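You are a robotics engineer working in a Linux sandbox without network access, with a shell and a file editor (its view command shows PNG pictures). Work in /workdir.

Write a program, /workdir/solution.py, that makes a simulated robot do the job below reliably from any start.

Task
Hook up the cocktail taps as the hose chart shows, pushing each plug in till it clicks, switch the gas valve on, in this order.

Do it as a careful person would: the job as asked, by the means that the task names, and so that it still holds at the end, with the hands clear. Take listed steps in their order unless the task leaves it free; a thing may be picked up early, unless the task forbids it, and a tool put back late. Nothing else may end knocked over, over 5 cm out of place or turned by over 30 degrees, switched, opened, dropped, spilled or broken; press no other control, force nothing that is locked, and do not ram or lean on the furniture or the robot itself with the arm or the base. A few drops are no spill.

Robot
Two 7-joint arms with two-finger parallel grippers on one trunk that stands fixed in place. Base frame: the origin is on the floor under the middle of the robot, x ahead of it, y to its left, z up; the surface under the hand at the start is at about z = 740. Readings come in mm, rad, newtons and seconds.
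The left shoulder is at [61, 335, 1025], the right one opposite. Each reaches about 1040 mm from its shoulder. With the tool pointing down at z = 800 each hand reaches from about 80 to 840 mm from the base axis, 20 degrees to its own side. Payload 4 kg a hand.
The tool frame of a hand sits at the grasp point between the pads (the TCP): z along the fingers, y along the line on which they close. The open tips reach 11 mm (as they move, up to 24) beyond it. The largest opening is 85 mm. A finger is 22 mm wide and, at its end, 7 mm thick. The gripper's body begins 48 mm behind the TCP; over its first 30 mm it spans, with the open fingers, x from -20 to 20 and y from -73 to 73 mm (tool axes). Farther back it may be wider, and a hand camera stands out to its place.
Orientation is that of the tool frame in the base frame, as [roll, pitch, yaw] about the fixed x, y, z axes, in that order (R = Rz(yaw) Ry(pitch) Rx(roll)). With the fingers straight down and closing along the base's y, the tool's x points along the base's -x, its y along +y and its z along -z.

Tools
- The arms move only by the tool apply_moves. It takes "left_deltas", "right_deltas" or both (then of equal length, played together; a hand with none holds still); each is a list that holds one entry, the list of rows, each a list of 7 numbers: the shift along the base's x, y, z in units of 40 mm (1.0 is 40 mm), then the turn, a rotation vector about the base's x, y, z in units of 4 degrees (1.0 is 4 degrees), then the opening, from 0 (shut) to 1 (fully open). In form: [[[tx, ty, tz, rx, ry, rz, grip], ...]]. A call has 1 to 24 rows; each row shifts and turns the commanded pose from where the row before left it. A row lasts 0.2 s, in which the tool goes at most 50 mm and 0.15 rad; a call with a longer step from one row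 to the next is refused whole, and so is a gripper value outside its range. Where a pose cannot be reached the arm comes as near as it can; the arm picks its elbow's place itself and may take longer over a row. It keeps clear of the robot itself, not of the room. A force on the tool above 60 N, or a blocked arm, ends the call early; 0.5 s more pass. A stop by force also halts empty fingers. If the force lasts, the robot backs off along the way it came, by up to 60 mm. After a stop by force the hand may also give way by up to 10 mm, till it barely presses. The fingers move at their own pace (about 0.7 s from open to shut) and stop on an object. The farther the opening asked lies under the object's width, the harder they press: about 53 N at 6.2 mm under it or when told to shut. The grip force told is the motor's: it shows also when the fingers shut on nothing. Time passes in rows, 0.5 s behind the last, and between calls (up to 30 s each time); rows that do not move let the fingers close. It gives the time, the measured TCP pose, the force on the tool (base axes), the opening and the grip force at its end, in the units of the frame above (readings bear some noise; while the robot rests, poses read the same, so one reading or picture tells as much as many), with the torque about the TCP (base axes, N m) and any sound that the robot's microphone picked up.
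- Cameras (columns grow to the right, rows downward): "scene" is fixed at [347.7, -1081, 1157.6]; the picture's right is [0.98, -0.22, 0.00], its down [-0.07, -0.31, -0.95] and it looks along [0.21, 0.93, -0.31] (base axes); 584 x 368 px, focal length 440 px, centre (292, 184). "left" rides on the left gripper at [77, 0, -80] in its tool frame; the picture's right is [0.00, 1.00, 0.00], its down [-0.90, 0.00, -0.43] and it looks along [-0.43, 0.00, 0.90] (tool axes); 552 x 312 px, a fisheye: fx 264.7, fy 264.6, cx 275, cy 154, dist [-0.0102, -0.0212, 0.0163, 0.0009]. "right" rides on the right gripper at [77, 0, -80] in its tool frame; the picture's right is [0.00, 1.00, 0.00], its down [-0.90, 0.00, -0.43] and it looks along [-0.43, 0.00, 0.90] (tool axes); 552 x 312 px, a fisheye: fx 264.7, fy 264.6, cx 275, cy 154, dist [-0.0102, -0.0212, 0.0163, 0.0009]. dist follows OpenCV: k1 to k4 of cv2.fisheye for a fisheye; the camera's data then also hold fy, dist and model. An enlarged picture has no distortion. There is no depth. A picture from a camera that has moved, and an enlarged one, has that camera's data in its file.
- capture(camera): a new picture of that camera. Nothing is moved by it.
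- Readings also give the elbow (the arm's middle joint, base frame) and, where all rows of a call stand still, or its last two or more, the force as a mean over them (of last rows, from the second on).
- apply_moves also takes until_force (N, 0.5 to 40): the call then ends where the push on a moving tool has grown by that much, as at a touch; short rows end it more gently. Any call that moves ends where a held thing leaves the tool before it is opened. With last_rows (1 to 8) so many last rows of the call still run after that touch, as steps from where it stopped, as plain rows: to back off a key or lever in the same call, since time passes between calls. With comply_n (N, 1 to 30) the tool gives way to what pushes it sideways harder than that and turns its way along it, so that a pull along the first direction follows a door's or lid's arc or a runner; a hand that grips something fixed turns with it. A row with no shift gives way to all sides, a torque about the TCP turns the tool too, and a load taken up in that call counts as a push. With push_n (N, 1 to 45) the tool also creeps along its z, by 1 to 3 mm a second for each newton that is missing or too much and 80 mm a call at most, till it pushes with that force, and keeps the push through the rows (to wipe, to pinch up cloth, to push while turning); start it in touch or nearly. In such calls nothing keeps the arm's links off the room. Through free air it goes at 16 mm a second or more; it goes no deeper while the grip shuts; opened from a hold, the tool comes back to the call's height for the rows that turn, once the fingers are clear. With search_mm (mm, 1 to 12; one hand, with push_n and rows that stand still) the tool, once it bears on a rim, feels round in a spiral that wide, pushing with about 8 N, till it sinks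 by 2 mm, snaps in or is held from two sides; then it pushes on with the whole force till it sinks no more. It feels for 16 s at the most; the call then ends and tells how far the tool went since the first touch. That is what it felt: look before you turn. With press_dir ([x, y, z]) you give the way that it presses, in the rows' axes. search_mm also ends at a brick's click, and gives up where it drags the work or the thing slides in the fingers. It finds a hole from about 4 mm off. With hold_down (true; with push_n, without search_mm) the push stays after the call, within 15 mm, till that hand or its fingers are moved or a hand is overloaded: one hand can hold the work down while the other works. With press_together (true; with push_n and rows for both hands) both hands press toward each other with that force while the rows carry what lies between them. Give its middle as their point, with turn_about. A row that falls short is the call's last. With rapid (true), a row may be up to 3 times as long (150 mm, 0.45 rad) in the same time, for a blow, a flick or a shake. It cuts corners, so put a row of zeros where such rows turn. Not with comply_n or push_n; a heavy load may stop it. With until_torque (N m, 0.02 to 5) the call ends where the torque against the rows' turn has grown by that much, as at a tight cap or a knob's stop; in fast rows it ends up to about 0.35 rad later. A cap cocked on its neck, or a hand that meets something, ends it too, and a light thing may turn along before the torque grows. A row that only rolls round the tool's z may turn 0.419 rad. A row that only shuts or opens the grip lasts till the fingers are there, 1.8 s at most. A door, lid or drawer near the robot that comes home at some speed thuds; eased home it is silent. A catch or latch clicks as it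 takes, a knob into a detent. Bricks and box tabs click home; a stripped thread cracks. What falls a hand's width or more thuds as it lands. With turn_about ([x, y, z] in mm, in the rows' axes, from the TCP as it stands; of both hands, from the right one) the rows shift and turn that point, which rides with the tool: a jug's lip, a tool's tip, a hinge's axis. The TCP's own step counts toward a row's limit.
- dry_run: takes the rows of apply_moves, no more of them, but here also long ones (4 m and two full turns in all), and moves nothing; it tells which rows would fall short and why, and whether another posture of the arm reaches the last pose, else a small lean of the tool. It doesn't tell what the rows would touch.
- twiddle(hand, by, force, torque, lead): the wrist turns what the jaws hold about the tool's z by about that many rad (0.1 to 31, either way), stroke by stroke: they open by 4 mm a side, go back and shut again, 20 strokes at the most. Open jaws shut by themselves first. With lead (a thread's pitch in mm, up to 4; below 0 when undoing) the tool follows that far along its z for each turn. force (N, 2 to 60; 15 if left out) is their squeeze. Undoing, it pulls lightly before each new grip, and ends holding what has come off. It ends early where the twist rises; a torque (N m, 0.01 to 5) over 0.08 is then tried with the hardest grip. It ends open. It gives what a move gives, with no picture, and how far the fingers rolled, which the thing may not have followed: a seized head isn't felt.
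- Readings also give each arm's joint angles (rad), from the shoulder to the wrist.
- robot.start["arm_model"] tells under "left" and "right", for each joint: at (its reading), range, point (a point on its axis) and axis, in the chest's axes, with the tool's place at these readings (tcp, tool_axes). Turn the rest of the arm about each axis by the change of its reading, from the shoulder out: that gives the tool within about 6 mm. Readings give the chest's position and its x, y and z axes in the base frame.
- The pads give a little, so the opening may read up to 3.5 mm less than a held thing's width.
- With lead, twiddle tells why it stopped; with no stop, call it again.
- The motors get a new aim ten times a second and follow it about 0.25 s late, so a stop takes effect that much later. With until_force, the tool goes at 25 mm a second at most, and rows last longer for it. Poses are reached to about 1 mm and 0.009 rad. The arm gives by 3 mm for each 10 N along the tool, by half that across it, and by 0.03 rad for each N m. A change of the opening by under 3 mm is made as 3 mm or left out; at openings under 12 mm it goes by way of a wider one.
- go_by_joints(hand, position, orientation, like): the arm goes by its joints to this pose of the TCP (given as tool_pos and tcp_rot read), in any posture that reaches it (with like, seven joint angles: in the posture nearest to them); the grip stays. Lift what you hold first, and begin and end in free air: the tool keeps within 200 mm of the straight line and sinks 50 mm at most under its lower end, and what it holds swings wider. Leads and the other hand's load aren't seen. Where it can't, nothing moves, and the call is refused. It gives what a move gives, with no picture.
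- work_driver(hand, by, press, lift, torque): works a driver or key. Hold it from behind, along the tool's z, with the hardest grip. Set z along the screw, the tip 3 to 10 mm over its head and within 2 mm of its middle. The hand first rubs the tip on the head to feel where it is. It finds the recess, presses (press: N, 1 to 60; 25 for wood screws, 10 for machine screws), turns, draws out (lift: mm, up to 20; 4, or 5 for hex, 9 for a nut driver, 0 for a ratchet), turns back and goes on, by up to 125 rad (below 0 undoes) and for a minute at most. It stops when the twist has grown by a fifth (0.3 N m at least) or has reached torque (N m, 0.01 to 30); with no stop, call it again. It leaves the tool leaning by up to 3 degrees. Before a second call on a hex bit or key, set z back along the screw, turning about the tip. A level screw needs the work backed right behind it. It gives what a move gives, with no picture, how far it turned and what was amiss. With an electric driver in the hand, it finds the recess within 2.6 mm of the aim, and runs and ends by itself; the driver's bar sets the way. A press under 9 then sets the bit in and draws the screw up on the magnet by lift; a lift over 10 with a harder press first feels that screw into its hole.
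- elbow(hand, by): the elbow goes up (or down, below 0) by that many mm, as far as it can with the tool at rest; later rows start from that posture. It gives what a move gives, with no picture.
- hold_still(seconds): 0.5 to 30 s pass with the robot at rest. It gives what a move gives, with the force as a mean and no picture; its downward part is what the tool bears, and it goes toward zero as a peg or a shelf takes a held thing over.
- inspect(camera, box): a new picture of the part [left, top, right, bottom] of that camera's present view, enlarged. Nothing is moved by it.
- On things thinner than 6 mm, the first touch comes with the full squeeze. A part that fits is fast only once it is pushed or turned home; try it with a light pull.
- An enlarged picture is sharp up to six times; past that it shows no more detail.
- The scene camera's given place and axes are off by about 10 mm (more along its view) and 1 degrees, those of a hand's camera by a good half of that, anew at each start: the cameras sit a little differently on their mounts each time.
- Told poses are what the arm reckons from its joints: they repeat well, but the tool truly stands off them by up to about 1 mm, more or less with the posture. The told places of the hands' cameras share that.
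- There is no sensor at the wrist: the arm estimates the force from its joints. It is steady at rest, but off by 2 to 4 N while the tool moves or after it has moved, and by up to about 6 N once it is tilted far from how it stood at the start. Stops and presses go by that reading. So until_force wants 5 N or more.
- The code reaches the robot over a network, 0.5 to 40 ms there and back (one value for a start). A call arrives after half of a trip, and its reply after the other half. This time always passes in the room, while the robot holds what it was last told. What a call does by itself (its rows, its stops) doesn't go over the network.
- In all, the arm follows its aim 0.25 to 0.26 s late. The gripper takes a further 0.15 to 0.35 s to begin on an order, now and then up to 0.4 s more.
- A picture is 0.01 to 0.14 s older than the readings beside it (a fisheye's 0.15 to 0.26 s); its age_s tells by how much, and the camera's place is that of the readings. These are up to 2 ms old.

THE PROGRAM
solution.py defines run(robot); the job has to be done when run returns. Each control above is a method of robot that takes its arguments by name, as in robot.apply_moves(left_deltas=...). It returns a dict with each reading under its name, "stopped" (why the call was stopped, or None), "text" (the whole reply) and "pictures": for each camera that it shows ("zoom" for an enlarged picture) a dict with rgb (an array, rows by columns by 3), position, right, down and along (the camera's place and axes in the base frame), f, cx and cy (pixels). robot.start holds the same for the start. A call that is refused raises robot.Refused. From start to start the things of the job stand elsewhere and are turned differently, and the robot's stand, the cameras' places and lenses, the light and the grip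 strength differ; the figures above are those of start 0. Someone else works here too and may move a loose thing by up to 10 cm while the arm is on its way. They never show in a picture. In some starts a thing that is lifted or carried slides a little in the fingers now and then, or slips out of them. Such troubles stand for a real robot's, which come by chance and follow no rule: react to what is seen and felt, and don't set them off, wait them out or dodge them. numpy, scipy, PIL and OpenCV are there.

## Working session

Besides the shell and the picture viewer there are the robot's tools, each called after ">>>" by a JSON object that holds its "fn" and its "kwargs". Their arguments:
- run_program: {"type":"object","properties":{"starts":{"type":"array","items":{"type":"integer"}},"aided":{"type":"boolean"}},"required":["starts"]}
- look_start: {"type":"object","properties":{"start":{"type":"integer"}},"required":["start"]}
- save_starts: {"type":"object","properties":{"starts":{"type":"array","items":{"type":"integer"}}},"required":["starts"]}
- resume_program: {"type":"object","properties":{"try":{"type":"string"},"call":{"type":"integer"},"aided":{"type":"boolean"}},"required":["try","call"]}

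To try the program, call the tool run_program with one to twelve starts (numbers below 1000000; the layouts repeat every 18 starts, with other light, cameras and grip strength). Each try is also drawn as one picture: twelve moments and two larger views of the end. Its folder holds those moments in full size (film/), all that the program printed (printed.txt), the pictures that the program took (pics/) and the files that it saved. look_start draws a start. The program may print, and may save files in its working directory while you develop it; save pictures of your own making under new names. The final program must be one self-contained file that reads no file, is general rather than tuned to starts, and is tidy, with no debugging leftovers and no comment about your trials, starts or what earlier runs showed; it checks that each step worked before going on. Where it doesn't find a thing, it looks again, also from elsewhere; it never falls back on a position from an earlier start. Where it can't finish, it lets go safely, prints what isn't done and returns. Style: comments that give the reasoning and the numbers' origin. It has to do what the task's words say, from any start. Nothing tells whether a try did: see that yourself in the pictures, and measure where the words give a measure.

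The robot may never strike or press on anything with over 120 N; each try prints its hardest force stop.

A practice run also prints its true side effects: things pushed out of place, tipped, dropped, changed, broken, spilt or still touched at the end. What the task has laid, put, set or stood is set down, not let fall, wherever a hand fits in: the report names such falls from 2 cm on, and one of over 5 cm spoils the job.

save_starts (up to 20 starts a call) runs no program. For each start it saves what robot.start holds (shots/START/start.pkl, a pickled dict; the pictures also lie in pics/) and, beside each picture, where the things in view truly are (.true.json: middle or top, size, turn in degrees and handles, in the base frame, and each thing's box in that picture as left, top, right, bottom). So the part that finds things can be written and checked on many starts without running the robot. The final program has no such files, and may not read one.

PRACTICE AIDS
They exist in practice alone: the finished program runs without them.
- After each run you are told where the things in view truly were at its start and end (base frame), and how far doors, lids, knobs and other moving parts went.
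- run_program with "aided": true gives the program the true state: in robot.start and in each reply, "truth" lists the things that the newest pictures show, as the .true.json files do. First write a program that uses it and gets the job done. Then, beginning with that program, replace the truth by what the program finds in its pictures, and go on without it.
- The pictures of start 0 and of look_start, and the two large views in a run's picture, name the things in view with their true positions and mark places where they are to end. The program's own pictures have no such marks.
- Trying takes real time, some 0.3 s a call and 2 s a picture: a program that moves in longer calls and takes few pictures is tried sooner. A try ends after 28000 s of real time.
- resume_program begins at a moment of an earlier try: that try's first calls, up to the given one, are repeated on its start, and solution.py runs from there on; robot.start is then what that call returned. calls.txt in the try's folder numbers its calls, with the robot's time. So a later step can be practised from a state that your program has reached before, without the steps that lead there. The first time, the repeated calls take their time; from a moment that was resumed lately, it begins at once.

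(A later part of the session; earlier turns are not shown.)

```bash
cd /workdir && wc -l runs/010_*/log.txt && cut -c1-210 runs/010_start0/log.txt | head -150
```

```text
   464 runs/010_start0/log.txt
   193 runs/010_start3/log.txt
   282 runs/010_start5/log.txt
   556 runs/010_start9/log.txt
  1495 total
   28 c6 find_units -> Station(origin=array([618., 180., 795.]), yaw=np.float64(0.0))
   28 c7 ! right joints allow a turn about the tool's z of: [2.443, -4.014] right F[0.1, -0.7, 0.4] g85.2
   31 c9 poise right
   31 c10  ! right joints allow a turn about the tool's z of: [2.443, -4.189] right F[-0.2, 1.2, 0.3] g85.2
   34 c11 read_links -> [(0, 2, 'red'), (1, 4, 'red'), (3, 6, 'white'), (5, 9, 'white'), (7, 8, 'white')]
   34 c12 ! left joints allow a turn about the tool's z of: [4.538, -2.618] right joints allow a turn about the tool's z of: [2.618, -4.363] left F[0.9, 1.0, -0.1] g85.2 right F[-1.6, 1.0, -1.5] g85.2
   36 c15 ! left joints allow a turn about the tool's z of: [5.061, -1.571] right joints allow a turn about the tool's z of: [4.014, -2.967] left F[0.8, 2.1, 0.0] g85.2 right F[-0.4, 1.1, -0.5] g85.2
   39 c18 ! left joints allow a turn about the tool's z of: [3.665, -3.316] right joints allow a turn about the tool's z of: [2.269, -4.887] left F[0.6, 0.9, -0.2] g85.2 right F[0.3, 0.5, -0.8] g85.2
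   42 c21 ! left joints allow a turn about the tool's z of: [4.538, -2.094] right joints allow a turn about the tool's z of: [3.316, -3.665] left F[0.8, -0.3, -0.7] g85.2 right F[-0.9, 0.9, 0.4] g85.2
   44 c23 calibrate -> [620.2 190.1 795. ] -0.06 [array([ 69.6,   1.1, -74.6]), array([ 82.1,   3.6, -86.1])]
   44 c24 ! left joints allow a turn about the tool's z of: [4.538, -2.269] right joints allow a turn about the tool's z of: [3.142, -3.84] left F[0.2, -0.6, -0.1] g85.2 right F[0.0, 0.6, 0.1] g85.2
   49 c28 survey -> v14 <r 110,-487 y-84 s0.84> <r 168,58 y95 s0.81> <r 124,-520 y-69 s0.80> <r 229,14 y94 s0.80> <w 173,-181 y81 s0.83> <w 35,-562 y-79 s0.83> <w 143,-24 y101 s0.82> <w 165,-727 y-85 s0.82> <w 
   49 c28 choose -> (<w 35,-562 y-79 s0.83> (6 3) (3 6 white))
   49 c28 fetch <w 35,-562 y-79 s0.83> 6
   49 c29  ! right joints allow a turn about the tool's z of: [1.745, -5.061] right F[0.1, 1.3, 0.0] g85.2
   56 c30  look_closely -> v15 top <w 35,-561 y-80 s0.71>
   56 c31  ! right joints allow a turn about the tool's z of: [1.571, -5.934] right F[-0.3, 1.6, 0.2] g28.3
   58 c32  ! right joints allow a turn about the tool's z of: [1.571, -6.283] right F[-0.1, 1.1, 0.2] g28.3
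   60 c33  ! right joints allow a turn about the tool's z of: [1.571, -6.283] right F[-0.9, 0.1, 1.6] g28.3
   61 c34  ! right joints allow a turn about the tool's z of: [1.571, -6.283] right F[0.2, 1.0, -0.4] g14.9
   62 c34  close_on -> [right a-2.0 o28 tow [ 5. 28.] c31] True gap 14.9 dz [ 0.1 -0.4  0.3]
   62 c35  ! right joints allow a turn about the tool's z of: [1.571, -5.236] right F[-0.6, 0.5, -0.4] g14.9
   67 c36  ! right joints allow a turn about the tool's z of: [1.571, -5.236] right F[-1.5, 1.4, 0.5] g14.9
   69 c37  ! right joints allow a turn about the tool's z of: [1.571, -5.236] right F[-0.2, 1.5, -0.2] g28.3
   70 c38  ! right joints allow a turn about the tool's z of: [1.571, -5.236] right F[-0.4, 1.0, -0.9] g28.3
   71 c38  tow -> <w 90,-580 y-79 s0.71>
   71 c39  ! right joints allow a turn about the tool's z of: [1.745, -5.236] right F[-0.5, 1.3, -0.7] g28.3
   73 c40  look_closely -> v16 top <w 89,-583 y-84 s0.67>
   73 c41  ! right joints allow a turn about the tool's z of: [1.571, -5.411] right F[-0.6, 0.8, 1.6] g28.3
   74 c42  ! right joints allow a turn about the tool's z of: [1.571, -5.411] right F[-0.5, 1.9, 0.5] g28.3
   76 c43  ! right joints allow a turn about the tool's z of: [1.571, -5.411] right F[-0.2, 1.0, 0.0] g28.3
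   78 c44  ! right joints allow a turn about the tool's z of: [1.571, -5.411] right F[-1.0, 0.9, 1.2] g14.9
   79 c44  close_on -> [right a-2.0 o28 up [ 8. -0.] c2] True gap 14.9 dz [-0.1  0.   1. ]
   79 c44 draw_out [right a-2.0 o28 up [ 8. -0.] c2] <w 89,-583 y-84 s0.67> (6 3)
   79 c45  ! right joints allow a turn about the tool's z of: [1.571, -5.411] right F[-0.4, 1.8, -0.3] g14.9
   80 c46  ! left joints allow a turn about the tool's z of: [4.538, -2.443] left F[0.2, 0.5, 0.9] g85.2
   82 c47  watch v17 (<w 173,-182 y81 s0.82> <w 135,-41 y98 s0.81> <w 261,-69 y91 s0.81>)
   82 c48  ! right joints allow a turn about the tool's z of: [1.745, -5.236] right F[0.0, 1.2, -0.7] g14.9
   86 c49  ! left joints allow a turn about the tool's z of: [4.538, -2.269] left F[1.0, 0.9, 0.3] g85.2
   87 c50  watch v18 (<w 173,-182 y80 s0.82> <w 126,-110 y92 s0.80> <w 261,-70 y92 s0.79>)
   87 c50 draw_out -> <w 126,-110 y92 s0.80>
   87 c50 insert [right a-2.0 o28 up [ 8. -0.] c2] <w 89,-583 y-84 s0.67> 6
   87 c51  ! left joints allow a turn about the tool's z of: [4.538, -2.443] left F[0.4, -0.6, 0.4] g85.2
   88 c52  ! right joints allow a turn about the tool's z of: [2.793, -4.363] right F[-0.5, -0.2, -0.5] g14.9
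   91 c53  ! right joints allow a turn about the tool's z of: [2.793, -4.189] right F[0.0, 1.0, 0.0] g14.9
   94 c54  sight_held -> v19 mid [-0.4  0.2 14.9] tilt 14.8 gap 14.9 sock [ 0.   0.5 -0.5]
   94 c55  ! right joints allow a turn about the tool's z of: [2.793, -4.189] right F[0.2, -0.6, -0.7] g14.9
   95 c56  ! right joints allow a turn about the tool's z of: [2.793, -4.014] the right tool went since the first touch: [11.1, 0.1, 0.8] heard: snap stopped in row 4 (right hand): it sank and bears again, or i
   99 c56  push_home -> True tcp (20.1,-479.6,71.5)
   99 c57  ! right joints allow a turn about the tool's z of: [2.793, -4.014] right F[-0.7, 1.1, -0.3] g28.3
  100 c58  ! right joints allow a turn about the tool's z of: [2.793, -4.189] right F[0.1, 0.3, 0.2] g28.3
  102 c58 insert -> True
  102 c59 ! left joints allow a turn about the tool's z of: [4.538, -2.269] right joints allow a turn about the tool's z of: [3.142, -3.84] left F[0.3, -0.2, -0.7] g85.2 right F[-0.4, 1.0, -0.5] g28.3
  104 c63 survey -> v23 <r 110,-488 y-84 s0.83> <r 167,58 y96 s0.81> <r 123,-521 y-71 s0.80> <r 228,15 y94 s0.80> <w 175,-180 y78 s0.84> <w 100,-58 y78 s0.83> <w 166,-727 y-85 s0.80> <w 261,-69 y90 s0.81> <w 25
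  104 c63 fetch <w 100,-58 y78 s0.83> 3 (-0.0,-480.0,55.0)
  104 c64  ! left joints allow a turn about the tool's z of: [5.76, -1.222] left F[-0.4, 0.7, -0.4] g85.2
  111 c65  look_closely -> v24 top <w 102,-58 y78 s0.73>
  111 c66  ! left joints allow a turn about the tool's z of: [5.76, -1.047] left F[0.4, 1.7, 0.5] g28.1
  113 c67  ! left joints allow a turn about the tool's z of: [5.76, -1.047] left F[1.2, 1.1, 0.4] g28.1
  114 c68  ! left joints allow a turn about the tool's z of: [5.76, -1.047] left F[0.3, 0.2, 1.7] g28.1
  116 c69  ! left joints allow a turn about the tool's z of: [5.76, -1.047] left F[-1.0, 0.5, 2.0] g15.6
  117 c69  close_on -> [left a-2.0 o28 up [8. 0.] c2] True gap 15.6 dz [-0.2 -0.4  1.2]
  117 c69 insert [left a-2.0 o28 up [8. 0.] c2] <w 102,-58 y78 s0.73> 3
  117 c70  ! left joints allow a turn about the tool's z of: [4.538, -2.269] left F[0.0, 2.0, -1.3] g16.1
  120 c71  ! left joints allow a turn about the tool's z of: [4.363, -2.269] left F[-0.8, 0.3, -0.5] g16.1
  122 c72  sight_held -> v25 mid [-0.5  0.5 16.5] tilt 7.5 gap 16.1 sock [ 0.   0.  -0.5]
  122 c73  ! left joints allow a turn about the tool's z of: [4.363, -2.269] left F[0.8, 0.3, -0.5] g16.1
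  124 c74  ! left joints allow a turn about the tool's z of: [4.189, -2.443] the left tool went since the first touch: [19.3, 1.3, 2.9] heard: snap stopped in row 4 (left hand): it sank and bears again, or is h
  130 c74  push_home -> True tcp (15.9,-200.5,73.2)
  130 c75  ! left joints allow a turn about the tool's z of: [4.189, -2.443] left F[-3.6, -0.1, 0.9] g27.6
  132 c76  ! left joints allow a turn about the tool's z of: [4.014, -2.443] left F[-0.6, 0.7, -1.0] g27.6
  133 c76 insert -> True
  133 c77 ! left joints allow a turn about the tool's z of: [4.538, -2.269] right joints allow a turn about the tool's z of: [3.142, -3.84] left F[0.8, 0.3, -0.2] g27.6 right F[-0.1, 1.5, -0.5] g28.3
  136 c81 survey -> v29 <r 110,-488 y-84 s0.83> <r 167,58 y96 s0.81> <r 136,-516 y-47 s0.83> <r 226,-4 y84 s0.81> <w 235,-186 y90 s0.82> <w 162,-726 y-84 s0.81> <w 262,-70 y84 s0.81> <w 256,-617 y-90 s0.80>
  136 c81 choose -> (<r 110,-488 y-84 s0.83> (4 1) (1 4 red))
  136 c81 fetch <r 110,-488 y-84 s0.83> 4
  136 c82  ! right joints allow a turn about the tool's z of: [1.396, -5.585] right F[-0.6, 1.2, -0.8] g28.3
  142 c83  look_closely -> v30 top <r 110,-487 y-83 s0.59>
  142 c84  ! right joints allow a turn about the tool's z of: [1.222, -5.76] right F[0.0, 0.3, 1.9] g20.4
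  144 c85  ! right joints allow a turn about the tool's z of: [1.222, -5.934] right F[-0.2, 2.1, 3.4] g20.4
  146 c86  ! right joints allow a turn about the tool's z of: [1.222, -5.934] stopped in row 5 (right hand): the force on the tool changed by as much as was asked; the commanded pose now lies on the row's line,
  147 c87  ! right joints allow a turn about the tool's z of: [1.222, -5.934] right F[0.2, 2.0, 3.3] g4.8
  149 c87  close_on -> [right a-30 o20 tow [ 1. 10.] c49] False gap 4.8 dz [0.3 0.1 6.7]
  149 c88  ! right joints allow a turn about the tool's z of: [1.571, -5.585] stopped in row 22 (right hand): the force on the tool changed by as much as was asked; the commanded pose now lies on the row's line
  154 c89  ! right joints allow a turn about the tool's z of: [1.396, -5.585] right F[-0.5, 0.7, -0.5] g19.7
  156 c90  ! right joints allow a turn about the tool's z of: [1.396, -5.585] right F[-0.3, 0.1, -0.4] g19.7
  157 c90  tow -> <r 102,-549 y-82 s0.59>
  157 c91  ! right joints allow a turn about the tool's z of: [1.571, -5.411] right F[-1.0, 1.5, 0.8] g19.7
  159 c92  look_closely -> v31 None <r 102,-549 y-82 s0.59>
  159 c93  ! left joints allow a turn about the tool's z of: [4.538, -2.269] right joints allow a turn about the tool's z of: [3.142, -3.84] left F[0.9, 0.1, -1.4] g27.6 right F[-0.3, 1.3, -0.8] g19.7
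  162 c97  survey -> v35 <r 99,-513 y-83 s0.83> <r 166,33 y96 s0.81> <r 136,-516 y-47 s0.81> <r 226,-4 y85 s0.81> <w 236,-186 y90 s0.82> <w 163,-726 y-83 s0.82> <w 263,-69 y83 s0.81> <w 256,-618 y-91 s0.80>
  162 c98  ! right joints allow a turn about the tool's z of: [1.571, -5.411] right F[-0.5, 0.6, -0.4] g19.7
  168 c99  look_closely -> v36 top <r 99,-512 y-83 s0.72>
  168 c100  ! right joints allow a turn about the tool's z of: [1.571, -5.411] right F[0.4, 1.1, 0.7] g19.7
  170 c101  ! right joints allow a turn about the tool's z of: [1.571, -5.411] right F[-1.0, 0.8, 1.1] g19.7
  171 c102  ! right joints allow a turn about the tool's z of: [1.571, -5.411] right F[-0.3, 0.3, 2.8] g19.7
  173 c103  ! right joints allow a turn about the tool's z of: [1.571, -5.411] right F[-1.7, 0.4, 4.4] g7.9
  174 c103  close_on -> [right a30 o18 tow [ 0. -0.] c34] True gap 7.9 dz [-0.2  0.1  1. ]
  174 c104  ! right joints allow a turn about the tool's z of: [1.745, -5.236] right F[-0.1, 0.9, 0.3] g7.9
  179 c105  ! right joints allow a turn about the tool's z of: [1.745, -5.236] right F[0.9, 0.7, -0.3] g7.9
  180 c106  ! right joints allow a turn about the tool's z of: [1.745, -5.236] right F[0.8, 0.2, -0.3] g18.0
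  181 c107  ! right joints allow a turn about the tool's z of: [1.745, -5.236] right F[-0.2, 1.6, 1.2] g18.0
  182 c107  tow -> <r 100,-579 y-82 s0.72>
  182 c108  ! right joints allow a turn about the tool's z of: [1.745, -5.236] right F[0.2, 1.4, 0.0] g18.0
  184 c109  look_closely -> v37 top <r 100,-579 y-82 s0.80>
  184 c110  ! right joints allow a turn about the tool's z of: [1.571, -5.411] right F[0.6, 0.9, 0.8] g28.1
  186 c111  ! right joints allow a turn about the tool's z of: [1.571, -5.411] right F[1.1, 0.6, 1.3] g28.1
  187 c112  ! right joints allow a turn about the tool's z of: [1.571, -5.411] right F[0.2, 0.8, 2.2] g28.1
  189 c113  ! right joints allow a turn about the tool's z of: [1.571, -5.411] right F[-0.5, 0.9, 2.7] g16.1
  190 c113  close_on -> [right a-2.0 o28 up [ 8. -0.] c2] True gap 16.1 dz [ 0.2 -1.1  1. ]
  190 c113 draw_out [right a-2.0 o28 up [ 8. -0.] c2] <r 100,-579 y-82 s0.80> (4 1)
  190 c114  ! right joints allow a turn about the tool's z of: [1.571, -5.411] right F[0.3, 0.5, -0.2] g16.1
  191 c115  ! left joints allow a turn about the tool's z of: [4.538, -2.443] left F[0.8, 0.2, -0.7] g27.6
  193 c116  watch v38 (<r 157,-37 y96 s0.82> <r 226,-3 y84 s0.81>)
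  193 c117  ! right joints allow a turn about the tool's z of: [1.745, -5.236] right F[1.1, 1.4, 0.1] g16.1
  197 c118  ! left joints allow a turn about the tool's z of: [4.538, -2.269] left F[-0.7, 0.8, -0.6] g27.6
  198 c119  watch v39 (<r 149,-107 y94 s0.82> <r 226,-3 y85 s0.81>)
  198 c119 draw_out -> <r 149,-107 y94 s0.82>
  198 c119 insert [right a-2.0 o28 up [ 8. -0.] c2] <r 100,-579 y-82 s0.80> 4
  198 c120  ! left joints allow a turn about the tool's z of: [4.189, -2.793] left F[0.7, 0.9, -1.6] g27.6
  201 c121  ! right joints allow a turn about the tool's z of: [2.443, -4.538] right F[-0.6, -1.1, 0.5] g16.1
  206 c122  ! right joints allow a turn about the tool's z of: [2.443, -4.363] right F[0.9, 2.4, -0.1] g16.1
  208 c123  sight_held -> v40 mid [ 0.6  0.3 15.4] tilt 8.2 gap 16.1 sock [0.  0.5 0. ]
  208 c124  ! right joints allow a turn about the tool's z of: [2.443, -4.363] right F[0.3, 2.1, -0.3] g16.1
  209 c125  ! right joints allow a turn about the tool's z of: [2.618, -4.189] the right tool went since the first touch: [18.1, -0.4, 1.4] heard: snap stopped in row 4 (right hand): it sank and bears again, or
  213 c125  push_home -> True tcp (15.3,-309.3,72.3)
  213 c126  ! right joints allow a turn about the tool's z of: [2.618, -4.189] right F[0.3, 1.7, 0.3] g28.1
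  215 c127  ! right joints allow a turn about the tool's z of: [2.618, -4.014] right F[0.5, 0.7, 0.6] g28.1
  216 c127 insert -> True
  216 c128 ! left joints allow a turn about the tool's z of: [4.538, -2.269] right joints allow a turn about the tool's z of: [3.142, -3.84] left F[-1.2, 0.9, 0.1] g27.6 right F[-1.4, 1.9, 0.3] g28.1
  220 c132 survey -> v44 <r 119,78 y58 s0.80> <r 139,-519 y-50 s0.82> <r 226,-2 y82 s0.81> <w 240,-182 y94 s0.80> <w 162,-725 y-84 s0.81> <w 262,-69 y83 s0.81> <w 256,-617 y-91 s0.80>
  220 c132 fetch <r 119,78 y58 s0.80> 1 (-0.0,-310.0,55.0)
  220 c133  ! left joints allow a turn about the tool's z of: [5.236, -1.745] left F[-0.6, 0.4, -1.2] g27.6
  226 c134  look_closely -> v45 top <r 120,78 y57 s0.76>
  226 c135  ! left joints allow a turn about the tool's z of: [5.411, -1.745] left F[0.7, 0.8, -0.2] g27.6
  228 c136  ! left joints allow a turn about the tool's z of: [5.411, -1.745] left F[-0.2, 1.7, -0.6] g27.6
  229 c137  ! left joints allow a turn about the tool's z of: [5.411, -1.745] left F[0.5, 0.6, 1.0] g27.6
  231 c138  ! left joints allow a turn about the tool's z of: [5.411, -1.745] left F[-0.8, 0.5, 1.7] g15.6
  232 c138  close_on -> [left a-2.0 o28 up [8. 0.] c1] True gap 15.6 dz [0.4 0.3 1.5]
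  232 c138 insert [left a-2.0 o28 up [8. 0.] c1] <r 120,78 y57 s0.76> 1
  232 c139  ! left joints allow a turn about the tool's z of: [4.538, -2.443] left F[0.3, 0.5, -0.6] g15.6
  235 c140  ! left joints allow a turn about the tool's z of: [4.363, -2.618] left F[-0.4, 1.5, -0.7] g15.6
  237 c141  sight_held -> v46 mid [-3.3  0.6 21.5] tilt 5.2 gap 15.6 sock [ 0.   0.  -0.5]
  237 c142  ! left joints allow a turn about the tool's z of: [4.189, -2.618] left F[-0.9, 1.6, -1.0] g15.6
  239 c143  ! left joints allow a turn about the tool's z of: [4.189, -2.618] the left tool went since the first touch: [12.8, -0.4, -2.1] heard: snap stopped in row 4 (left hand): it sank and bears again, or i
  244 c143  push_home -> True tcp (15.5,-30.3,73.1)
  244 c144  ! left joints allow a turn about the tool's z of: [4.189, -2.618] left F[-1.0, 0.9, -2.3] g28.3
  245 c145  ! left joints allow a turn about the tool's z of: [4.014, -2.618] left F[0.3, 0.7, -0.3] g28.3
  246 c145 insert -> True
  246 c146 ! left joints allow a turn about the tool's z of: [4.538, -2.269] right joints allow a turn about the tool's z of: [3.142, -3.84] left F[1.0, 0.5, 0.7] g28.3 right F[-1.0, 2.3, 0.7] g28.1
```

View /workdir/runs/010_start0/film.png

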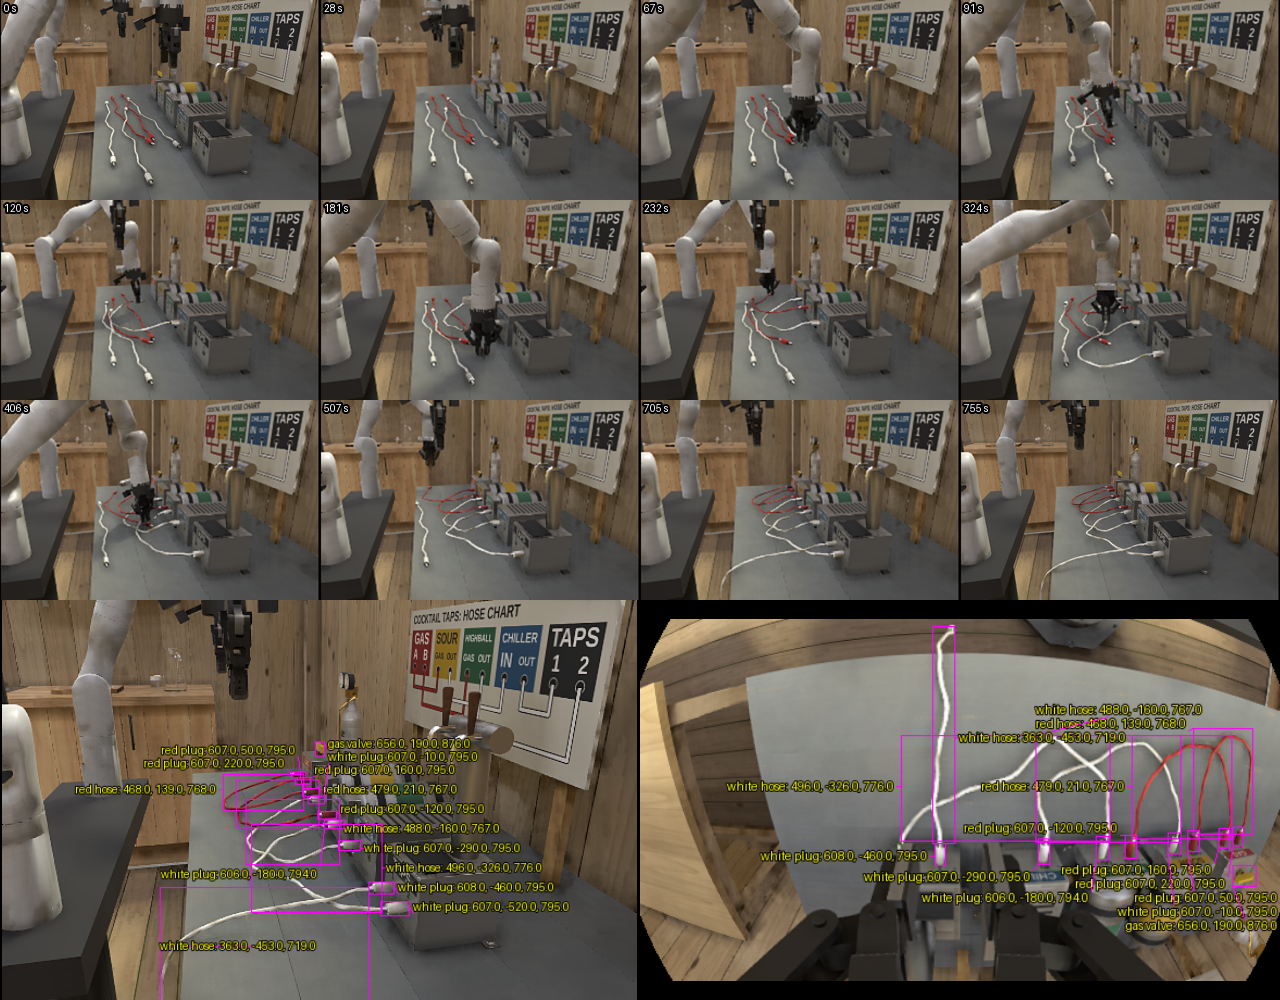

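```bash
cd /workdir && cat > lg.py <<'EOF'
import sys,re
f=sys.argv[1]; a=float(sys.argv[2]) if len(sys.argv)>2 else 0; b=float(sys.argv[3]) if len(sys.argv)>3 else 1e9
W=int(sys.argv[4]) if len(sys.argv)>4 else 230
for l in open(f if f.endswith('txt') else f'runs/{f}/log.txt'):
    l=l.rstrip(); m=re.match(r'\s*(\d+) c\d+',l)
    if m and not a<=int(m[1])<=b: continue
    l=re.sub(r"(left|right) joints allow a turn about the tool's z of: \[[^\]]*\] ?",'',l)
    if re.search(r'! (left|right) F',l): continue
    l=l.replace('the force on the tool changed by as much as was asked','TOUCH').replace('tool went since the first touch','went')
    l=re.sub(r"; the commanded pose now lies.*?(?= (left|right) F)",'',l); l=re.sub(r"stopped in row 4 \(\w+ hand\): it sank and bears again.*?(?= (left|right) F)",'sank',l)
    l=re.sub(r' s0\.[78]\d>','>',l).replace(' -> ',' ').replace('look_closely','lc').strip()
    print(l[:W])
EOF
python3 lg.py 010_start0 246 700
```

```text
246 c145 insert True
249 c150 survey v50 <r 139,-520 y-50> <r 230,-4 y76> <w 252,-186 y101> <w 163,-725 y-83> <w 266,-71 y78> <w 256,-617 y-90>
249 c150 choose (<w 163,-725 y-83> (9 5) (5 9 white))
249 c150 fetch <w 163,-725 y-83> 9
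255 c152  lc v51 top <w 162,-725 y-84>
261 c156  close_on [right a-2.0 o28 up [ 8. -0.] c1] True gap 15.1 dz [ 0.3 -0.4  0.8]
261 c156 draw_out [right a-2.0 o28 up [ 8. -0.] c1] <w 162,-725 y-84> (9 5)
264 c159  watch v52 (<w 248,-186 y101> <w 266,-72 y78>)
270 c162  watch v53 (<w 230,-279 y97> <w 266,-70 y-100>)
276 c165  watch v54 (<w 216,-347 y98>)
281 c168  watch v55 (<w 200,-417 y89>)
281 c168 draw_out <w 200,-417 y89>
281 c168 insert [right a-2.0 o28 up [ 8. -0.] c1] <w 162,-725 y-84> 9
287 c171  sight_held v56 mid [-1.6  0.2 17.2] tilt 7.9 gap 15.1 sock [0.  0.5 0.2]
289 c173  ! the right went: [13.1, -1.0, 1.3] heard: snap sank right F[-3.9, 2.8, -0.7] g14.9
293 c173  push_home True tcp (16.2,-710.3,74.1)
296 c175 insert True
299 c180 survey v60 <r 140,-520 y-51> <r 231,-4 y77> <w 230,-299 y77> <w 266,-71 y79> <w 278,-617 y-89>
299 c180 fetch <w 230,-299 y77> 5 (0.0,-710.0,55.0)
307 c183  lc v61 top <w 229,-298 y77 s0.69>
314 c187  close_on [right a30 o18 tow [0. 0.] c29] True gap 7.7 dz [ 0.2 -0.6  0.7]
327 c192  tow <w 111,-369 y77 s0.69>
329 c194  lc v62 top <w 125,-365 y46>
336 c198  close_on [right a-2.0 o28 up [8. 0.] c1] True gap 16.1 dz [-0.2  0.6  1. ]
336 c198 insert [right a-2.0 o28 up [8. 0.] c1] <w 125,-365 y46> 5
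341 c201  sight_held v63 mid [-0.8  0.3 14.6] tilt 11.5 gap 16.1 sock [0.  0.5 0. ]
342 c203  ! the right went: [20.3, -0.1, 0.8] heard: snap sank right F[-4.1, 1.3, 3.4] g15.6
347 c203  push_home True tcp (14.0,-369.5,70.9)
350 c205 insert True
352 c210 survey v67 <r 140,-521 y-52> <r 230,-4 y77> <w 266,-71 y79> <w 278,-617 y-89>
352 c210 choose (<r 140,-521 y-52> (2 0) (0 2 red))
352 c210 fetch <r 140,-521 y-52> 2
358 c212  lc v68 top <r 140,-520 y-51>
365 c216  close_on [right a-2.0 o28 up [ 8. -0.] c1] True gap 16.1 dz [ 0.5 -0.3  0.8]
365 c216 draw_out [right a-2.0 o28 up [ 8. -0.] c1] <r 140,-520 y-51> (2 0)
368 c219  watch v69 (<r 231,-4 y79>)
368 c219 draw_out <r 231,-4 y79>
368 c219 insert [right a-2.0 o28 up [ 8. -0.] c1] <r 140,-520 y-51> 2
371 c221  ! stops so far: 1 stopped in row 17 (right hand): the arm was blocked; the commanded pose is now the measured one right F[5.6, -12.0, 0.8] g16.1
375 c222  ! stops so far: 1 stopped in row 6 (right hand): TOUCH right F[1.1, -7.9, -1.1] g16.1
377 c223  ! stops so far: 1 right F[0.1, -4.0, -0.1] g28.3
379 c224  ! stops so far: 2, the hardest at 67 N stopped in row 5 (right hand): the force on the tool passed its limit at 67 N (the readings are from after the stop); the commanded pose is now the measured one right F[-2.6, 1.7, 3
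380 c224  tow <r 102,-333 y-18>
380 c224 insert False
380 c225 ! stops so far: 2, the hardest at 67 N left F[1.0, 2.3, -0.3] g28.3 right F[-0.3, 1.8, -0.2] g28.1
384 c229 survey v73 <r 210,116 y70> <w 297,-69 y95> <w 278,-617 y-87> <r 107,-367 y-45>
384 c229 fetch <r 107,-367 y-45> 2 None
384 c230  ! stops so far: 2, the hardest at 67 N left F[0.0, -0.3, -0.3] g28.3
389 c231  ! stops so far: 2, the hardest at 67 N right F[0.5, 1.6, 1.4] g28.1
391 c232  lc v74 None <r 107,-367 y-45>
391 c233  ! stops so far: 2, the hardest at 67 N left F[0.3, 1.0, 0.2] g28.3 right F[-0.7, 2.1, 0.7] g28.1
394 c237  survey v78 <r 209,115 y69> <w 297,-69 y93> <w 278,-617 y-88> <r 107,-367 y-45>
394 c238  ! stops so far: 2, the hardest at 67 N left F[-1.4, -0.4, -0.4] g28.3
398 c239  ! stops so far: 2, the hardest at 67 N right F[-0.8, 1.2, -0.2] g28.1
400 c240  lc v79 top <r 107,-366 y-45 s0.46>
400 c241  ! stops so far: 2, the hardest at 67 N right F[-0.4, 0.5, 1.5] g23.3
402 c242  ! stops so far: 2, the hardest at 67 N right F[3.8, 1.4, 7.6] g23.3
404 c243  ! stops so far: 2, the hardest at 67 N stopped in row 6 (right hand): TOUCH right F[2.3, 0.8, 5.6] g23.3
406 c243  close_on [right a-6 o23 up [ 8. -0.] c20] False gap 23.3 dz [ 4.2  0.5 12.5]
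406 c244  ! stops so far: 2, the hardest at 67 N right F[0.3, 0.4, 3.1] g25.9
408 c245  ! stops so far: 2, the hardest at 67 N right F[-0.4, 0.1, 0.4] g25.9
409 c246  ! stops so far: 2, the hardest at 67 N right F[0.9, 0.7, 0.1] g25.9
411 c247  lc v80 top <r 109,-376 y-46>
411 c248  ! stops so far: 2, the hardest at 67 N right F[-2.4, 0.5, 0.8] g18.0
413 c249  ! stops so far: 2, the hardest at 67 N right F[-1.1, 1.2, 0.0] g18.0
414 c250  ! stops so far: 2, the hardest at 67 N right F[0.0, 0.5, 1.8] g18.0
416 c251  ! stops so far: 2, the hardest at 67 N right F[-0.4, 0.8, 0.4] g7.9
417 c251  close_on [right a30 o18 tow [15. 16.] c37] True gap 7.9 dz [ 0.2 -0.5  0.2]
417 c252  ! stops so far: 2, the hardest at 67 N right F[1.1, 1.9, -0.1] g7.9
423 c253  ! stops so far: 2, the hardest at 67 N right F[0.8, 0.7, -0.6] g7.9
424 c254  ! stops so far: 2, the hardest at 67 N stopped in row 6 (right hand): TOUCH right F[0.2, 1.8, 0.2] g7.9
426 c255  ! stops so far: 2, the hardest at 67 N right F[0.8, 1.8, 0.0] g18.5
428 c256  ! stops so far: 2, the hardest at 67 N right F[2.9, 0.0, -3.2] g18.5
429 c256  tow <r 200,-460 y-46>
429 c257  ! stops so far: 2, the hardest at 67 N right F[3.7, 0.5, -3.3] g18.5
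431 c258  lc v81 top <r 203,-466 y-59>
431 c259  ! stops so far: 2, the hardest at 67 N right F[13.5, -14.5, 1.1] g28.1
433 c259  close_on [right a-2.0 o28 up [ 8. -0.] c1] False gap 28.1 dz [ 3.1 -4.6 37. ]
433 c260  ! stops so far: 2, the hardest at 67 N right F[1.9, 0.4, 0.0] g31.7
435 c261  ! stops so far: 2, the hardest at 67 N right F[32.7, -24.5, -19.9] g30.5
437 c262  ! stops so far: 2, the hardest at 67 N right F[33.3, -15.4, -19.1] g30.7
438 c262  poise right
438 c263   ! stops so far: 3, the hardest at 87 N stopped in row 3 (right hand): the force on the tool passed its limit at 87 N (the readings are from after the stop); the commanded pose is now the measured one right F[-1.0, 1.4, 
439 c264   ! stops so far: 3, the hardest at 87 N
443 c265  ! stops so far: 3, the hardest at 87 N right F[0.9, 1.1, 0.9] g31.7
446 c266  lc v82 top <r 203,-467 y120 s0.61>
446 c267  ! stops so far: 3, the hardest at 87 N right F[-1.6, -0.5, 0.8] g17.5
451 c268  ! stops so far: 3, the hardest at 87 N right F[0.0, 0.9, 0.6] g17.5
452 c269  ! stops so far: 3, the hardest at 87 N right F[0.2, 0.4, 0.2] g17.5
454 c270  ! stops so far: 3, the hardest at 87 N right F[0.2, -0.3, 3.0] g17.5
456 c271  ! stops so far: 3, the hardest at 87 N right F[-1.0, 0.1, 3.5] g9.1
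457 c271  close_on [right a30 o18 tow [0. 0.] c29] True gap 9.1 dz [-0.5 -0.1  0.8]
457 c272  ! stops so far: 3, the hardest at 87 N right F[-1.0, 1.6, 0.0] g9.1
460 c273  ! stops so far: 3, the hardest at 87 N right F[-1.4, 0.7, 0.0] g9.1
462 c274  ! stops so far: 3, the hardest at 87 N right F[-1.6, 0.6, 0.8] g17.5
463 c275  ! stops so far: 3, the hardest at 87 N right F[0.2, 1.0, -0.6] g17.5
464 c275  tow <r 200,-430 y121 s0.61>
464 c276  ! stops so far: 3, the hardest at 87 N right F[-0.5, 0.6, -0.6] g17.5
466 c277  lc v83 top <r 201,-430 y-61>
466 c278  ! stops so far: 3, the hardest at 87 N right F[0.4, 0.9, -0.8] g22.8
472 c279  ! stops so far: 3, the hardest at 87 N right F[-0.3, -0.4, -0.4] g22.8
473 c280  ! stops so far: 3, the hardest at 87 N right F[-0.7, 0.7, 0.5] g22.8
474 c281  ! stops so far: 3, the hardest at 87 N right F[0.0, 1.8, 1.8] g22.8
476 c282  ! stops so far: 3, the hardest at 87 N right F[-0.8, 0.8, 3.4] g16.1
477 c282  close_on [right a2 o23 up [ 8. -0.] c9] True gap 16.1 dz [-0.  -0.2  1. ]
477 c282 insert [right a2 o23 up [ 8. -0.] c9] <r 201,-430 y-61> 2
477 c283  ! stops so far: 3, the hardest at 87 N left F[-1.6, 1.5, -0.3] g28.3
480 c284  ! stops so far: 3, the hardest at 87 N right F[-0.1, 0.1, 0.3] g16.1
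484 c285  ! stops so far: 3, the hardest at 87 N right F[-1.2, 1.4, -0.8] g16.1
486 c286  sight_held v84 mid [ 1.8  0.4 16.5] tilt 7.7 gap 16.1 sock [ 0.   0.5 -0.2]
486 c287  ! stops so far: 3, the hardest at 87 N right F[-1.6, 1.6, -1.0] g16.1
488 c288  ! the right went: [12.7, 0.3, 0.2] heard: snap stops so far: 3, the hardest at 87 N sank right F[-3.7, -0.5, 2.1] g16.1
493 c288  push_home True tcp (14.6,-139.0,72.8)
493 c289  ! stops so far: 3, the hardest at 87 N right F[-2.1, 2.2, 0.9] g28.1
494 c290  ! stops so far: 3, the hardest at 87 N right F[0.1, 1.2, -0.3] g28.1
496 c290 insert True
496 c291 ! stops so far: 3, the hardest at 87 N left F[0.0, 0.7, -0.5] g28.3 right F[-1.4, 1.6, 0.2] g28.1
501 c295 survey v88 <r 234,240 y70> <w 310,-70 y101> <w 278,-616 y-90>
501 c295 fetch <r 234,240 y70> 0 (0.0,-140.0,55.0)
501 c296  ! stops so far: 3, the hardest at 87 N left F[-0.5, -0.7, 0.6] g28.3
506 c297  lc v89 top <r 235,239 y70>
506 c298  ! stops so far: 3, the hardest at 87 N left F[-0.1, 1.0, -0.4] g28.3
508 c299  ! stops so far: 3, the hardest at 87 N left F[0.7, 1.9, 0.2] g28.3
510 c300  ! stops so far: 3, the hardest at 87 N left F[-0.4, 1.1, 1.9] g28.3
512 c301  ! stops so far: 3, the hardest at 87 N left F[-1.2, 0.9, 5.1] g15.6
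513 c301  close_on [left a-2.0 o28 up [8. 0.] c1] True gap 15.6 dz [ 0.2 -0.2  1.4]
513 c301 insert [left a-2.0 o28 up [8. 0.] c1] <r 235,239 y70> 0
513 c302  ! stops so far: 3, the hardest at 87 N left F[-0.8, 1.6, -1.6] g15.6
517 c303  ! stops so far: 3, the hardest at 87 N left F[0.6, 1.0, -0.7] g15.6
519 c304  sight_held v90 mid [-3.1  0.5 20.4] tilt 5.7 gap 15.6 sock [ 0.   0.5 -0.5]
519 c305  ! stops so far: 3, the hardest at 87 N left F[-0.5, 1.6, -0.5] g15.6
521 c306  ! the left went: [5.8, -0.6, -2.0] stops so far: 3, the hardest at 87 N left F[-11.3, 15.1, 4.6] g14.9
538 c306  push_home False tcp (23.9,29.2,72.6)
538 c307  ! stops so far: 3, the hardest at 87 N left F[0.7, 0.7, -1.1] g14.9
540 c308  ! stops so far: 3, the hardest at 87 N left F[1.4, 0.2, -0.4] g14.9
542 c309  sight_held v91 mid [-3.2  0.4 20.2] tilt 2.7 gap 14.9 sock [ 0.   0.2 -0.8]
542 c310  ! stops so far: 3, the hardest at 87 N left F[-0.3, 1.6, -0.7] g14.9
543 c311  ! the left went: [7.4, 0.0, 0.2] stops so far: 3, the hardest at 87 N sank left F[-2.0, -0.2, 0.1] g14.9
547 c311  push_home False tcp (21.5,29.9,74.1)
547 c312  ! stops so far: 3, the hardest at 87 N left F[0.0, 0.8, -0.7] g14.9
549 c313  ! stops so far: 3, the hardest at 87 N left F[-0.8, 2.4, -0.4] g14.9
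550 c314  sight_held v92 mid [-2.7  0.2 20.8] tilt -2.5 gap 14.9 sock [ 0.   0.2 -0.8]
550 c315  ! stops so far: 3, the hardest at 87 N left F[-0.7, 0.7, 0.7] g14.9
552 c316  ! stops so far: 3, the hardest at 87 N left F[-1.3, 0.9, -0.4] g14.9
556 c317  ! stops so far: 3, the hardest at 87 N left F[0.1, 2.1, 0.4] g14.9
558 c318  ! stops so far: 3, the hardest at 87 N left F[0.0, 2.1, 0.4] g28.3
559 c319  ! stops so far: 3, the hardest at 87 N left F[0.9, 1.2, 0.0] g28.3
560 c319  tow <r 110,65 y0>
560 c319 insert False
560 c320 ! stops so far: 3, the hardest at 87 N left F[-1.7, 1.7, 0.8] g28.3 right F[-0.6, 2.1, 0.0] g28.1
563 c324 survey v96 <w 310,-71 y102> <w 278,-618 y-89> <r 241,199 y72>
563 c324 fetch <r 241,199 y72> 0 (0.0,-140.0,55.0)
563 c325  ! stops so far: 3, the hardest at 87 N left F[-1.1, 1.3, -0.4] g28.3
568 c326  lc v97 top <r 242,200 y70>
568 c327  ! stops so far: 3, the hardest at 87 N left F[-1.5, 0.7, -1.1] g28.3
570 c328  ! stops so far: 3, the hardest at 87 N left F[-0.3, 2.2, -0.8] g28.3
572 c329  ! stops so far: 3, the hardest at 87 N left F[-1.0, 1.3, 0.2] g28.3
573 c330  ! stops so far: 3, the hardest at 87 N left F[-1.6, 1.0, 3.6] g16.1
575 c330  close_on [left a-2.0 o28 up [8. 0.] c1] True gap 16.1 dz [-0.1 -0.3  1.1]
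575 c330 insert [left a-2.0 o28 up [8. 0.] c1] <r 242,200 y70> 0
575 c331  ! stops so far: 3, the hardest at 87 N left F[-0.8, 0.6, 0.6] g16.1
578 c332  ! stops so far: 3, the hardest at 87 N left F[-0.3, 1.5, -1.3] g16.1
580 c333  sight_held v98 mid [-3.5  0.6 19.7] tilt 6.5 gap 16.1 sock [ 0.   0.2 -0.8]
580 c334  ! stops so far: 3, the hardest at 87 N left F[-0.9, 1.8, -0.7] g16.1
582 c335  ! the left went: [12.1, 0.1, -0.2] heard: snap stops so far: 3, the hardest at 87 N sank left F[8.3, 0.3, -2.5] g15.6
586 c335  push_home True tcp (18.8,30.1,73.7)
586 c336  ! stops so far: 3, the hardest at 87 N left F[-0.3, 1.6, 1.3] g28.1
587 c337  ! stops so far: 3, the hardest at 87 N left F[0.2, 1.6, -0.5] g28.1
589 c337 insert True
589 c338 ! stops so far: 3, the hardest at 87 N left F[-0.9, 0.8, -0.6] g28.1 right F[-0.3, 0.3, -1.9] g28.1
592 c342 survey v102 <w 310,-71 y101> <w 278,-617 y-89>
592 c342 choose (<w 278,-617 y-89> (8 7) (7 8 white))
592 c342 fetch <w 278,-617 y-89> 8
592 c343  ! stops so far: 3, the hardest at 87 N right F[0.1, 0.7, 0.6] g28.1
597 c344  lc v103 top <w 277,-617 y-89>
597 c345  ! stops so far: 3, the hardest at 87 N right F[-1.0, 0.1, 0.5] g28.1
599 c346  ! stops so far: 3, the hardest at 87 N right F[-0.1, 1.4, 0.1] g28.1
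601 c347  ! stops so far: 3, the hardest at 87 N right F[-0.5, 1.5, -0.2] g28.1
602 c348  ! stops so far: 3, the hardest at 87 N right F[0.2, 1.8, 1.4] g16.1
604 c348  close_on [right a-2.0 o28 up [ 8. -0.] c1] True gap 16.1 dz [ 0.6 -0.2  1. ]
604 c348 draw_out [right a-2.0 o28 up [ 8. -0.] c1] <w 277,-617 y-89> (8 7)
604 c349  ! stops so far: 3, the hardest at 87 N right F[0.3, 1.2, -1.7] g16.1
605 c350  ! stops so far: 3, the hardest at 87 N left F[-0.1, 0.9, -0.8] g28.1
606 c351  watch v104 (<w 309,-74 y97>)
606 c352  ! stops so far: 3, the hardest at 87 N right F[-1.1, 1.2, -0.6] g16.1
612 c353  ! stops so far: 3, the hardest at 87 N right F[-0.2, 0.4, 0.2] g16.1
617 c354  ! stops so far: 3, the hardest at 87 N left F[-0.3, 0.8, -1.0] g28.1
619 c355  watch v105 ()
619 c356  ! stops so far: 3, the hardest at 87 N right F[-0.4, 0.4, 0.2] g16.1
624 c357  ! stops so far: 3, the hardest at 87 N right F[-0.3, 0.8, 0.7] g16.1
625 c358  ! stops so far: 3, the hardest at 87 N left F[-0.4, 1.2, -0.5] g28.1
626 c359  watch v106 ()
626 c359 draw_out <w 309,-74 y97>
626 c359 insert [right a-2.0 o28 up [ 8. -0.] c1] <w 277,-617 y-89> 8
626 c360  ! stops so far: 3, the hardest at 87 N left F[-0.3, 0.7, -0.9] g28.1
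628 c361  ! stops so far: 3, the hardest at 87 N right F[-1.1, 0.7, -0.4] g16.1
632 c362  ! stops so far: 3, the hardest at 87 N right F[-0.5, 0.9, -0.3] g16.1
634 c363  sight_held v107 mid [-0.2  0.4 14.7] tilt 9.0 gap 16.1 sock [0.  0.5 0.5]
634 c364  ! stops so far: 3, the hardest at 87 N right F[-1.5, 0.7, -0.5] g16.1
636 c365  ! the right went: [18.6, -0.7, 2.2] heard: snap stops so far: 3, the hardest at 87 N sank right F[-2.6, 1.9, 0.1] g16.1
641 c365  push_home True tcp (16.1,-650.3,72.5)
641 c366  ! stops so far: 3, the hardest at 87 N right F[-3.5, 3.6, 0.9] g28.1
642 c367  ! stops so far: 3, the hardest at 87 N right F[-0.2, 0.6, 0.4] g28.1
644 c367 insert True
644 c368 ! stops so far: 3, the hardest at 87 N left F[0.5, 0.9, -0.2] g28.1 right F[-0.6, 0.5, -0.5] g28.1
646 c373 survey v112 <w 309,-74 y97 s0.00>
646 c374 ! stops so far: 3, the hardest at 87 N left F[0.7, 1.5, -0.3] g28.1 right F[1.0, 0.0, 0.4] g28.1
650 c380 survey v118 <w 309,-74 y97 s0.00>
650 c381 ! stops so far: 3, the hardest at 87 N left F[-0.9, 1.9, -0.3] g28.1 right F[-1.1, 0.7, -0.2] g28.1
654 c386 survey v123 <w 309,-74 y97 s0.00>
654 c386 fetch <w 309,-74 y97 s0.00> 7 (0.0,-650.0,55.0)
654 c387  ! stops so far: 3, the hardest at 87 N left F[0.4, 1.1, -0.2] g28.1 right F[0.8, 0.3, -0.2] g28.1
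657 c391  survey v127 <w 309,-74 y97 s0.00>
657 c392  ! stops so far: 3, the hardest at 87 N left F[0.3, 0.8, 0.0] g28.1 right F[-0.6, 0.6, -0.1] g28.1
661 c398  survey v133 <w 309,-74 y97 s0.00>
661 c399  ! stops so far: 3, the hardest at 87 N left F[-0.5, 1.9, -0.7] g28.1 right F[-0.5, 1.5, -0.5] g28.1
665 c403  survey v137 <w 309,-74 y97 s0.00>
665 c404  ! stops so far: 3, the hardest at 87 N left F[-0.2, 1.2, -1.4] g28.1 right F[-0.1, 0.5, 0.4] g28.1
668 c409  survey v142 <w 309,-74 y97 s0.00>
668 c410  ! stops so far: 3, the hardest at 87 N left F[0.0, 0.6, 0.0] g28.1 right F[0.4, 1.0, 0.6] g28.1
672 c416  survey v148 <w 309,-74 y97 s0.00>
672 c417  ! stops so far: 3, the hardest at 87 N left F[0.5, 0.8, -1.6] g28.1 right F[0.1, 0.6, 0.3] g28.1
676 c421  survey v152 <w 309,-74 y97 s0.00>
676 c422  ! stops so far: 3, the hardest at 87 N left F[0.7, 1.1, -0.9] g28.1 right F[-0.6, -1.0, 0.1] g28.1
679 c428  survey v158 <w 309,-74 y97 s0.00>
679 c429  ! stops so far: 3, the hardest at 87 N left F[0.4, 0.8, -0.6] g28.1 right F[0.0, 0.3, 0.6] g28.1
683 c435  survey v164 <w 309,-74 y97 s0.00>
683 c436  ! stops so far: 3, the hardest at 87 N left F[0.2, 1.4, -1.2] g28.1 right F[0.7, 0.3, -0.5] g28.1
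687 c440  survey v168 <w 309,-74 y97 s0.00>
687 c441  ! stops so far: 3, the hardest at 87 N left F[-1.0, 1.0, 0.2] g28.1 right F[-0.2, 0.9, 0.7] g28.1
690 c447  survey v174 <w 309,-74 y97 s0.00>
690 c448  ! stops so far: 3, the hardest at 87 N left F[0.2, 0.9, 0.0] g28.1 right F[-0.6, 0.5, 0.6] g28.1
694 c454  survey v180 <w 309,-74 y97 s0.00>
694 c455  ! stops so far: 3, the hardest at 87 N left F[-0.5, 1.9, -0.6] g28.1 right F[-0.9, 1.0, 0.4] g28.1
698 c461  survey v186 <w 309,-74 y97 s0.00>
698 c462  ! stops so far: 3, the hardest at 87 N left F[0.1, 2.0, -0.5] g28.1 right F[-0.4, 1.2, -0.4] g28.1
```

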